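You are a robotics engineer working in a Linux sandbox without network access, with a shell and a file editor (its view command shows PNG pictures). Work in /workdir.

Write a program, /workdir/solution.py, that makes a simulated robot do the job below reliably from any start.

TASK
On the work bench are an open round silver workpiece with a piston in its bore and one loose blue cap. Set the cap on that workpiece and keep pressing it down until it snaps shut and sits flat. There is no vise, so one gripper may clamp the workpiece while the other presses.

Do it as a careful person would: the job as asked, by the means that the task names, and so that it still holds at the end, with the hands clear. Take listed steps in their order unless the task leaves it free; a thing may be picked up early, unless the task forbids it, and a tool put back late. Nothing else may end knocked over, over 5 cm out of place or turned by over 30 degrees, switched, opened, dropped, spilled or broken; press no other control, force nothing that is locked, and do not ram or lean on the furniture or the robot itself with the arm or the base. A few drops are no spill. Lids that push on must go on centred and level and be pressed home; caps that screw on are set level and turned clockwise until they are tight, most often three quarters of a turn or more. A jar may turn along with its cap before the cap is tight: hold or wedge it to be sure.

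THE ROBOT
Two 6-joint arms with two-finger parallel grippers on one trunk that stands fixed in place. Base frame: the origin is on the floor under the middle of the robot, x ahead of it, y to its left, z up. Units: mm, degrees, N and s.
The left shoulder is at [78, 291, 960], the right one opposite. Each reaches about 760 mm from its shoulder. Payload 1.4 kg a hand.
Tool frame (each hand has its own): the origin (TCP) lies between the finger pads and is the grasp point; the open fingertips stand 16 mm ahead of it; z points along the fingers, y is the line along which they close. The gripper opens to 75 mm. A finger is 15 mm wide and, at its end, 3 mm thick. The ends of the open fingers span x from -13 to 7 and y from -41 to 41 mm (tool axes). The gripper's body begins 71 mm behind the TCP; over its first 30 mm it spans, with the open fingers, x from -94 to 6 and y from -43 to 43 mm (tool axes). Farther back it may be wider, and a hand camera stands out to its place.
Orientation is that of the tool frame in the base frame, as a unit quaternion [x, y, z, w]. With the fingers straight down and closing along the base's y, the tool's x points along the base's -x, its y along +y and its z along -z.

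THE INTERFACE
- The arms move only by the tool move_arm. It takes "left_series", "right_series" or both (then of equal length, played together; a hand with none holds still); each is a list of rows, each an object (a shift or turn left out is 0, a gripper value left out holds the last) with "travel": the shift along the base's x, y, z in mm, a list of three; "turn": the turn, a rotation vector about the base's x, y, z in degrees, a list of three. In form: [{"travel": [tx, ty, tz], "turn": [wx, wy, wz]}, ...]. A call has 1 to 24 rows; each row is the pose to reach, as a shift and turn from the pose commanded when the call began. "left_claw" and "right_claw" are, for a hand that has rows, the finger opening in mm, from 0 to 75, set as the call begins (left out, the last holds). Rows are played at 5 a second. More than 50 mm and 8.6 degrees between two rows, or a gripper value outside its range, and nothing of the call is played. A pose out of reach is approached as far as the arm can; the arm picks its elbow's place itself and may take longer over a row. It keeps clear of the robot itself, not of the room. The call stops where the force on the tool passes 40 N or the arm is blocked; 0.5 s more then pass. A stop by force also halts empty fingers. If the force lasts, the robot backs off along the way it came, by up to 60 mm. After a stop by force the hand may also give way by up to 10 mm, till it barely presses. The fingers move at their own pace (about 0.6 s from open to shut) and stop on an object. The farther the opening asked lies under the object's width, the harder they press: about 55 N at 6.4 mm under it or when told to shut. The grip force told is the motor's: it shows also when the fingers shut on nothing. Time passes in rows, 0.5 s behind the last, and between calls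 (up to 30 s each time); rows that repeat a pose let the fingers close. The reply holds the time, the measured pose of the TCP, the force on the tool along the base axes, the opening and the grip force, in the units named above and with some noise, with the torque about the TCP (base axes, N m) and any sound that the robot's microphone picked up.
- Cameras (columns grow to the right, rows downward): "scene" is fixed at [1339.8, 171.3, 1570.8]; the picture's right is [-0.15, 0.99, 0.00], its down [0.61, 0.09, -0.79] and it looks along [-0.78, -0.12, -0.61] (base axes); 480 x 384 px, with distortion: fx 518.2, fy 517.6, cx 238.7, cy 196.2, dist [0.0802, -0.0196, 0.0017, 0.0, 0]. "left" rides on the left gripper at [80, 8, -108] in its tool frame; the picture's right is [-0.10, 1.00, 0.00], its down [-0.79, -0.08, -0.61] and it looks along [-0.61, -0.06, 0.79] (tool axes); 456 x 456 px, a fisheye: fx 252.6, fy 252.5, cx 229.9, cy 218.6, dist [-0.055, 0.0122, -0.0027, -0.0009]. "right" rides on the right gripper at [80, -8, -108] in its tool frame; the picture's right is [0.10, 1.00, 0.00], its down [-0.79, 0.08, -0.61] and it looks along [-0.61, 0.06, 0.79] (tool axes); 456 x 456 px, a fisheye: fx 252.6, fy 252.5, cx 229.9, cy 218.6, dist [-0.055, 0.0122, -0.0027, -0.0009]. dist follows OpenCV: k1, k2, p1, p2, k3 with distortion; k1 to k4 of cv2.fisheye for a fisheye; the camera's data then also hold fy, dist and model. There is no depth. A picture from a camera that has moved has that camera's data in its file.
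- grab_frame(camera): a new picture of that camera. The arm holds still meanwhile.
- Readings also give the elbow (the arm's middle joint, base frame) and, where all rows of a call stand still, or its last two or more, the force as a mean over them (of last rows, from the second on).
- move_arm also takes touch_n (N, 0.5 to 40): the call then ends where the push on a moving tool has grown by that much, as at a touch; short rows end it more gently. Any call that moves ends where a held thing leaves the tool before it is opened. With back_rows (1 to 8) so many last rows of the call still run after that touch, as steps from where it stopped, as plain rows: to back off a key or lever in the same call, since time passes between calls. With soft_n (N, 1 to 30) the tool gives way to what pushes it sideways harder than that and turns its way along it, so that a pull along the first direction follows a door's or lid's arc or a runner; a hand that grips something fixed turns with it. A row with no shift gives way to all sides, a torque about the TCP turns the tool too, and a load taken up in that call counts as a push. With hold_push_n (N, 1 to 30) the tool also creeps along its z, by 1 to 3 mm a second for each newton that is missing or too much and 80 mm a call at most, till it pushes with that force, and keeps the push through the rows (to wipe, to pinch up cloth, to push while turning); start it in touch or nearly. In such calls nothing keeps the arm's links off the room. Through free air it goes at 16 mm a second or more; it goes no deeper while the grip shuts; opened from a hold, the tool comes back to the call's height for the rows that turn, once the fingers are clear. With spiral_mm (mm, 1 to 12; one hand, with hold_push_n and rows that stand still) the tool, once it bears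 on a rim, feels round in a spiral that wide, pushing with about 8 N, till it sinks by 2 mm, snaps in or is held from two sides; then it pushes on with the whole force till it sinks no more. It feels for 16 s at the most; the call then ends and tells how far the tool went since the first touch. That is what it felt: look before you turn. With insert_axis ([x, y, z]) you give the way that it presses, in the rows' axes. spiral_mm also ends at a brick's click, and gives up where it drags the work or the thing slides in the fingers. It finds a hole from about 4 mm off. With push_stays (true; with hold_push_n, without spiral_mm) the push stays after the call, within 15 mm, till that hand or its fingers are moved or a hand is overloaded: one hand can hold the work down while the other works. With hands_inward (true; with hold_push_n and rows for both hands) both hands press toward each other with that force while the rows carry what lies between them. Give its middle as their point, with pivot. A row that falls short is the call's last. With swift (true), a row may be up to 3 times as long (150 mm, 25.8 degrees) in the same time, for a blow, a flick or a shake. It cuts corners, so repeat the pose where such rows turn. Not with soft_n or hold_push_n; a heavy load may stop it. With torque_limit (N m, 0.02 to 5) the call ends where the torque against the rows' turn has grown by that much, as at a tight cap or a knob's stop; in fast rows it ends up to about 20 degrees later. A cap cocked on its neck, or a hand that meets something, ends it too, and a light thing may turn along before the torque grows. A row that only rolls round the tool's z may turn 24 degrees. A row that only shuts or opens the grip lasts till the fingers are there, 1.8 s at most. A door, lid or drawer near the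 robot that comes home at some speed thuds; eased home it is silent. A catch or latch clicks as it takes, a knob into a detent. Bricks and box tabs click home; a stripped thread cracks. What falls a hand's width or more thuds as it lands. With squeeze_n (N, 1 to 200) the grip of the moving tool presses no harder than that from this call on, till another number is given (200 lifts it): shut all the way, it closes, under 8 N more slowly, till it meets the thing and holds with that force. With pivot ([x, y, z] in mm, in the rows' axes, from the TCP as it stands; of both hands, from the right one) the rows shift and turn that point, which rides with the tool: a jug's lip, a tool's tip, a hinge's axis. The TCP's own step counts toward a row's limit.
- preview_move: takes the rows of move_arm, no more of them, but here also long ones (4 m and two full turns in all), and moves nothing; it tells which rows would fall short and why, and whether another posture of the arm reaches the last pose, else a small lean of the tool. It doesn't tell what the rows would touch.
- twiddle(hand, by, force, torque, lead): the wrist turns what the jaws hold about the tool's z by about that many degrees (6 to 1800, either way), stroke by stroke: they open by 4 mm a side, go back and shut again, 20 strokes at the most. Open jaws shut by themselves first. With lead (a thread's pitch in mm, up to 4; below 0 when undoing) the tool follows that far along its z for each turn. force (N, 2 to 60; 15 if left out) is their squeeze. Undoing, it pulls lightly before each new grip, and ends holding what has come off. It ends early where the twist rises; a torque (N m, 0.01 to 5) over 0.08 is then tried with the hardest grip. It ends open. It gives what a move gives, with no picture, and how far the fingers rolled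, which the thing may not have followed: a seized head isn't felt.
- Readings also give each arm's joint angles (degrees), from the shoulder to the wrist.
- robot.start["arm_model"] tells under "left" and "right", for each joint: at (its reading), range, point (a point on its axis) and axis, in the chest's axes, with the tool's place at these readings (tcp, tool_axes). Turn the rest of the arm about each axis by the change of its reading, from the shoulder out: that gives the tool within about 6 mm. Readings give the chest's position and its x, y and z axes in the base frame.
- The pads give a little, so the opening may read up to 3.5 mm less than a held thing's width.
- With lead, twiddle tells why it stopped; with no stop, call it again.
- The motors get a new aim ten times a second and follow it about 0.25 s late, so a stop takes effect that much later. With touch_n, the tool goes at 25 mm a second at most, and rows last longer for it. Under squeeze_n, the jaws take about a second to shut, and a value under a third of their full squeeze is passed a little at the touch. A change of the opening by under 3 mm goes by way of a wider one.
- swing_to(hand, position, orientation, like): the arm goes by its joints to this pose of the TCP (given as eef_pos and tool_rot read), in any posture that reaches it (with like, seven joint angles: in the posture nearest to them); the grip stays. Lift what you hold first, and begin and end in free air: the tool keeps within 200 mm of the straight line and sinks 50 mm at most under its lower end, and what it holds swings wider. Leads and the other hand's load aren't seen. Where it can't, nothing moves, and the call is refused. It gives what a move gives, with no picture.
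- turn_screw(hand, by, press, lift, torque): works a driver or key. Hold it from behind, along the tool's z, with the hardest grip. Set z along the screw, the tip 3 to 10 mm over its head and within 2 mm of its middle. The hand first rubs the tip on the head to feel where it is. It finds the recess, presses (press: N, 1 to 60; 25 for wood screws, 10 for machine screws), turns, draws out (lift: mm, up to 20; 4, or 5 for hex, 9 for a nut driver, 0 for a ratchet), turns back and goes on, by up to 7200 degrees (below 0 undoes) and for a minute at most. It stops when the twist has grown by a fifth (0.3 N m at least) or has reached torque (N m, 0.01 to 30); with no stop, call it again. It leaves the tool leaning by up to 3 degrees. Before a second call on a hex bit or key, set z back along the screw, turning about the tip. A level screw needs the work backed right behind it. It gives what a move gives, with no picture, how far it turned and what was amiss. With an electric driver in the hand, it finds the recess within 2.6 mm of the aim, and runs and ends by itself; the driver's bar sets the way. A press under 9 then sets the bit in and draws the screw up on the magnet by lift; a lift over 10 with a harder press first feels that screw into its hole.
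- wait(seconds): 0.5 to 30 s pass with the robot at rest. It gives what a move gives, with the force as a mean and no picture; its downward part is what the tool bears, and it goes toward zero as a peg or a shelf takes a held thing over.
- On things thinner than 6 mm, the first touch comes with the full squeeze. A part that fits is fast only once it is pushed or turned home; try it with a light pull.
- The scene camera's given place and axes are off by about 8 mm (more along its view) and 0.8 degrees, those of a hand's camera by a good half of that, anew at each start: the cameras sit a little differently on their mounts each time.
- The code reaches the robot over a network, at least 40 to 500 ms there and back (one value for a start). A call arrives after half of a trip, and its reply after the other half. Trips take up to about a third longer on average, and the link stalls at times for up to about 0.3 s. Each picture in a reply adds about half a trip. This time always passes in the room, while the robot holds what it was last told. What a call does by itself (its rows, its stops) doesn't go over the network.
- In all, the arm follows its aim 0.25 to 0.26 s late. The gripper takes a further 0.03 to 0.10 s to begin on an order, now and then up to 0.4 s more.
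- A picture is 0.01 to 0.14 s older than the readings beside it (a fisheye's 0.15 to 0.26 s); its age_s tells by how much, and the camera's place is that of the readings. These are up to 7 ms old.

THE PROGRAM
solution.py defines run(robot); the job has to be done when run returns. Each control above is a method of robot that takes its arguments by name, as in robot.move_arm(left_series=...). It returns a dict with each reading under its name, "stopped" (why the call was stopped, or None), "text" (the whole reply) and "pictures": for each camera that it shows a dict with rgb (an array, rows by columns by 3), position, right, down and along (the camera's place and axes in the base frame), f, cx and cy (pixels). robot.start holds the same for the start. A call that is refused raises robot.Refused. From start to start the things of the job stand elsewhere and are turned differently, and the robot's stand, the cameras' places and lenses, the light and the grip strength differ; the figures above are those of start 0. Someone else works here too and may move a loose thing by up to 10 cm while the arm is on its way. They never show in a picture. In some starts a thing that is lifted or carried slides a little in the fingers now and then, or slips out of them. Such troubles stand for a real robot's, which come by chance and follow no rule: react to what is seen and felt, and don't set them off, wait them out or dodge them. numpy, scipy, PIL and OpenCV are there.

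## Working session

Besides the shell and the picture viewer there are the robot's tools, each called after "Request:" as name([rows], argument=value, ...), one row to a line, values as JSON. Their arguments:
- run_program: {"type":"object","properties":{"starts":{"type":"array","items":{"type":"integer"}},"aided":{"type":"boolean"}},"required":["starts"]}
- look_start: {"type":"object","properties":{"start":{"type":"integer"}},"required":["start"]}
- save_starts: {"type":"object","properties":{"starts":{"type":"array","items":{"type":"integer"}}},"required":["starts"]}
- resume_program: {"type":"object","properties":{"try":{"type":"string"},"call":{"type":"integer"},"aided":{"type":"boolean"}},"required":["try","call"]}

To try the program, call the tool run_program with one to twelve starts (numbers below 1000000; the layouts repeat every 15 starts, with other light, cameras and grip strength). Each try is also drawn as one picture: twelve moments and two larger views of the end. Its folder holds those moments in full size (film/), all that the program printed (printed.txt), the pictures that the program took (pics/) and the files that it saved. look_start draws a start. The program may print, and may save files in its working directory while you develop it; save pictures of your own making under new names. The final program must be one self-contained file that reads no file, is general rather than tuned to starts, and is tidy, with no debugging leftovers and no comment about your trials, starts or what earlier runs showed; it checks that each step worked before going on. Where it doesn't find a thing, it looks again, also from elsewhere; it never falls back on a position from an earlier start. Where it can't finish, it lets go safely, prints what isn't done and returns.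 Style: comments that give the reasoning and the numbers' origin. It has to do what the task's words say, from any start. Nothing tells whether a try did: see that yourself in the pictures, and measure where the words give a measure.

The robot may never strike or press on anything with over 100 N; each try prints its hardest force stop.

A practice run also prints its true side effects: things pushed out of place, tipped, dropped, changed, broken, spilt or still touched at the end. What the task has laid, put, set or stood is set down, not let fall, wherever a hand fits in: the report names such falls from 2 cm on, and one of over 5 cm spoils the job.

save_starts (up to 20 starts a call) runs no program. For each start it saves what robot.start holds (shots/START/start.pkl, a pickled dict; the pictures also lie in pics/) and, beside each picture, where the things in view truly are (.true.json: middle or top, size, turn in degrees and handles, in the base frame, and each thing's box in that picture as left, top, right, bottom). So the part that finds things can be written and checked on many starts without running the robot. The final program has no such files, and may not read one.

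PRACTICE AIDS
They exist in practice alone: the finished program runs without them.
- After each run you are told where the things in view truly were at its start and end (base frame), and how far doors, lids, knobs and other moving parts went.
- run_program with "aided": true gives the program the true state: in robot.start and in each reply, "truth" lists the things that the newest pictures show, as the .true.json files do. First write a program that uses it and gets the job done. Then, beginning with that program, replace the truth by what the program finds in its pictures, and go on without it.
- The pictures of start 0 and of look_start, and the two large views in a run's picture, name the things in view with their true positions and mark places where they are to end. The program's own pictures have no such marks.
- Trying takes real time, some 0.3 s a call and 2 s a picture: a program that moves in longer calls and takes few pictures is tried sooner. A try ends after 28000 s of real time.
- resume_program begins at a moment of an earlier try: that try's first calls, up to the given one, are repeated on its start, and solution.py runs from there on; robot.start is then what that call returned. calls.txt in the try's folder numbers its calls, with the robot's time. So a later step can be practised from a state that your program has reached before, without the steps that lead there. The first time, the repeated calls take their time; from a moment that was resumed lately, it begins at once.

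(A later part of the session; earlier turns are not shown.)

View /workdir/work/a.png

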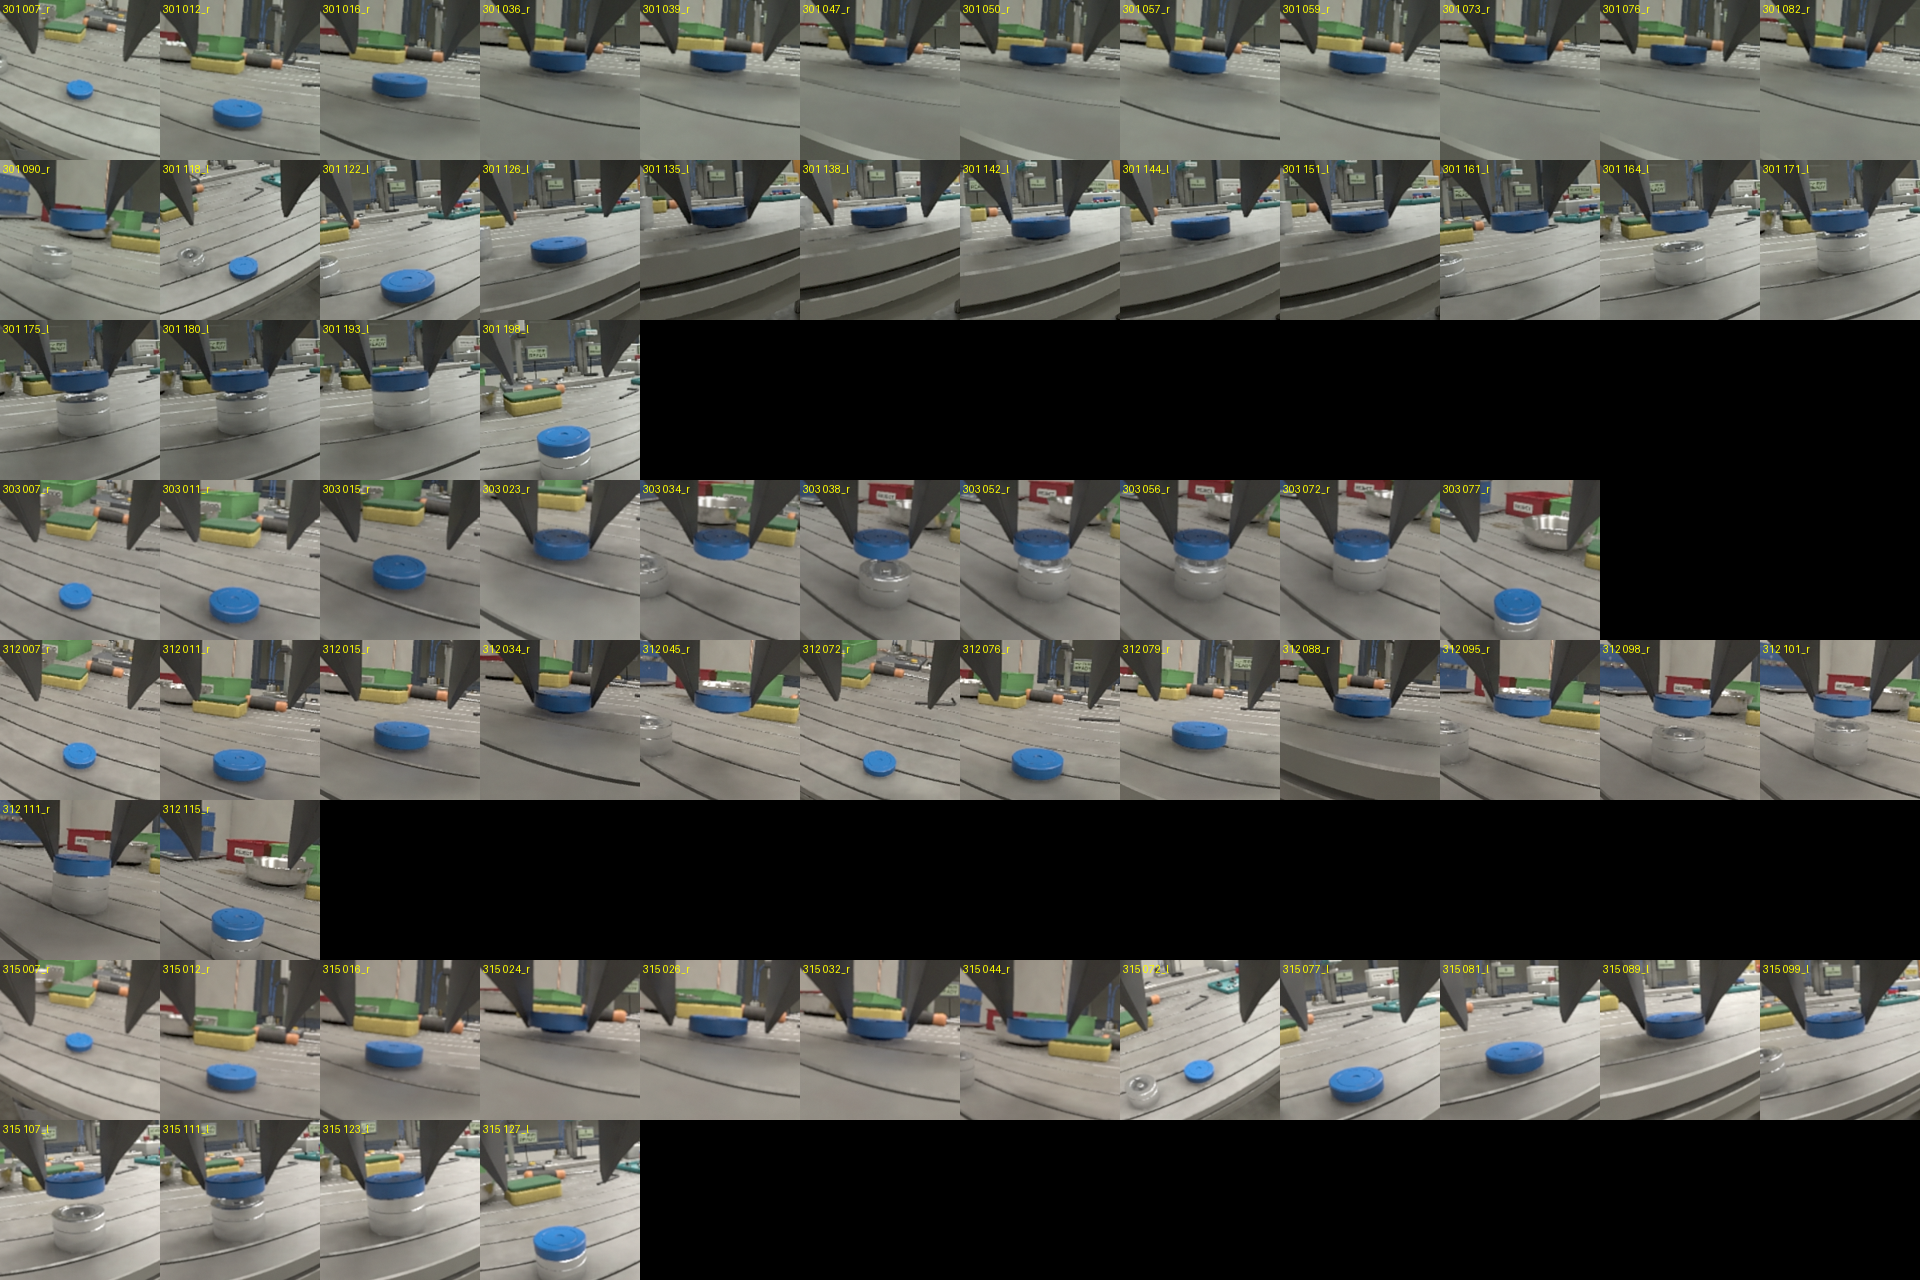

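View /workdir/work/b.png

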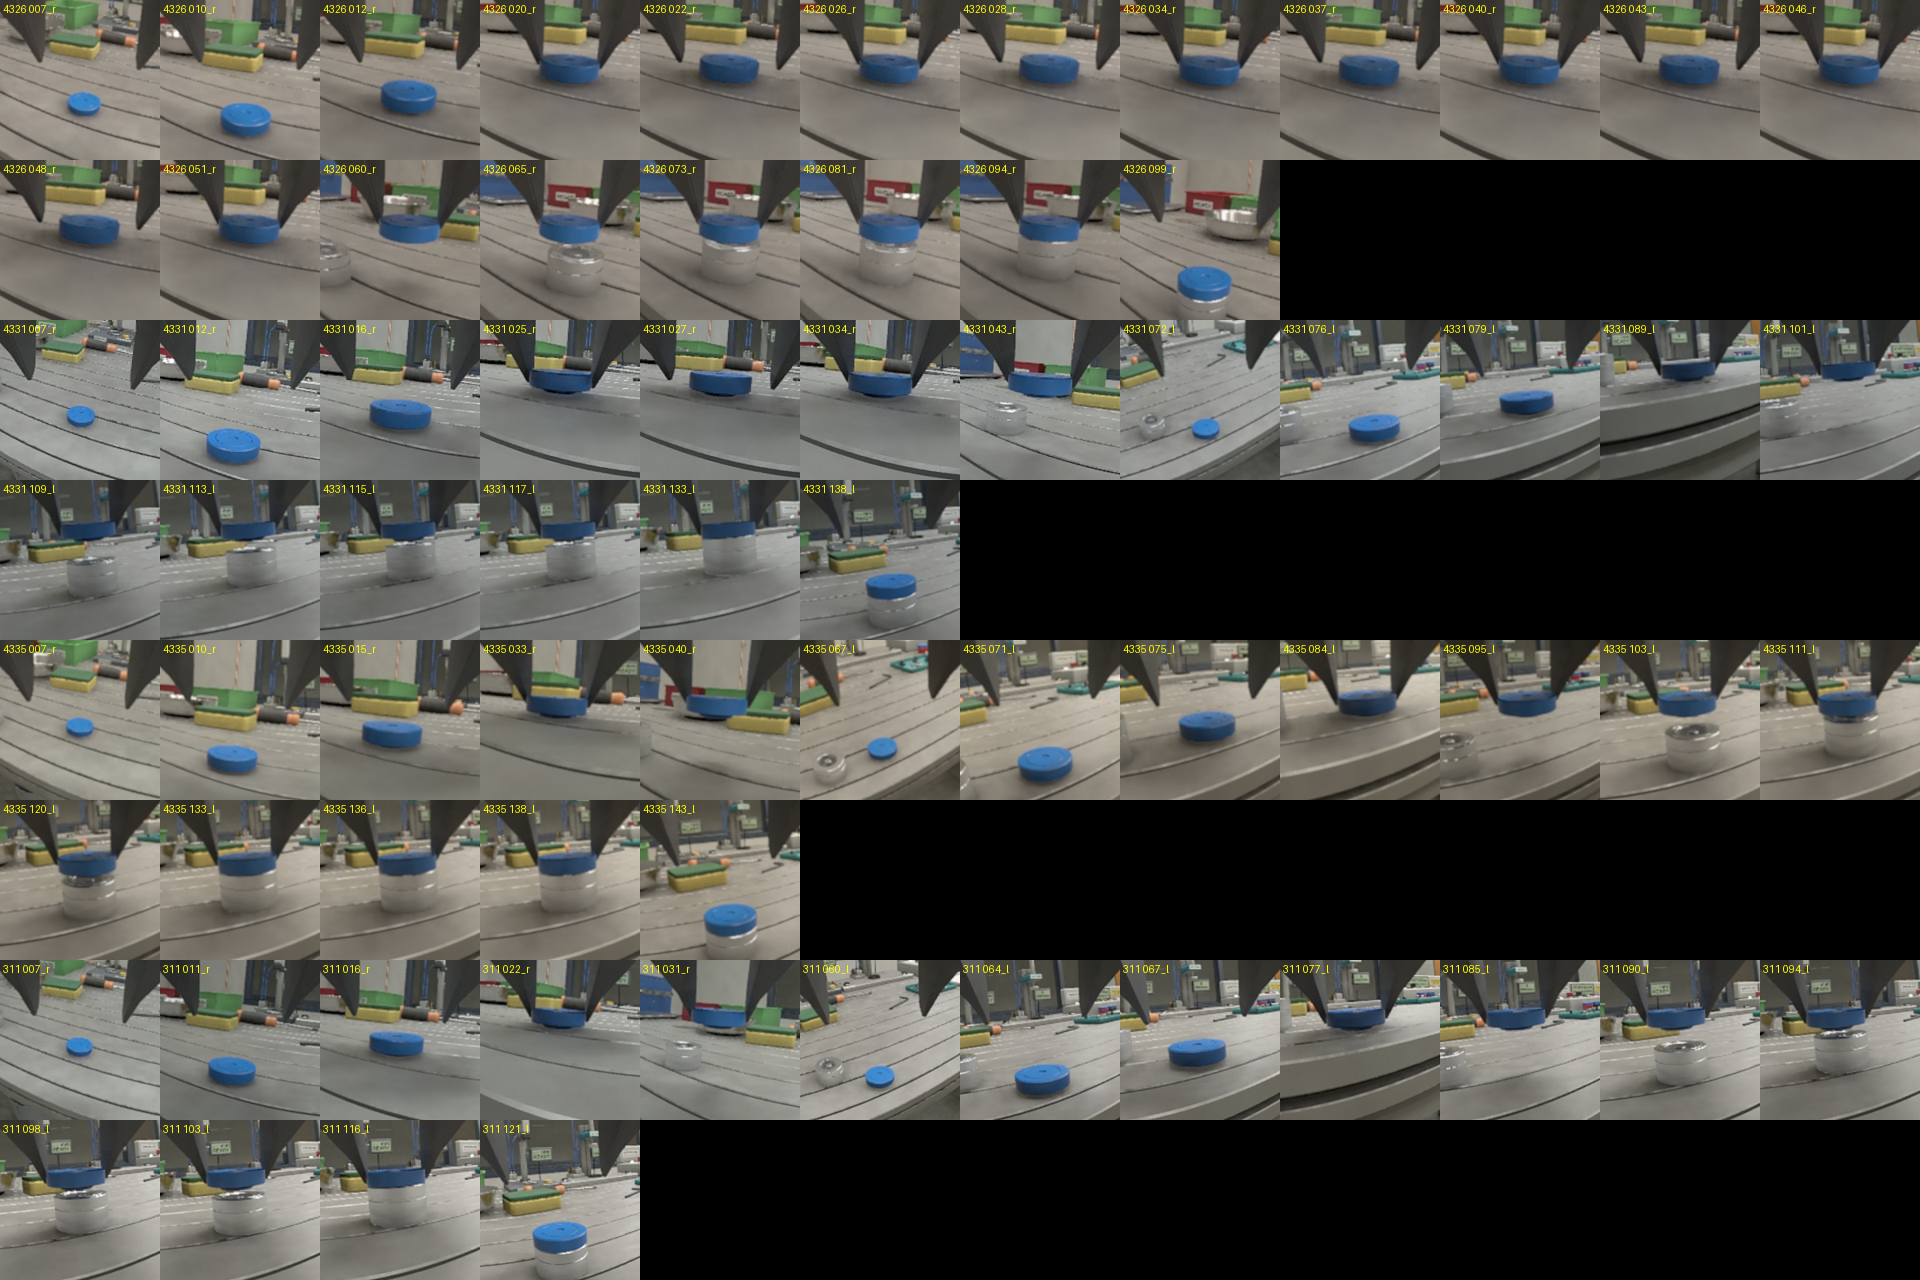

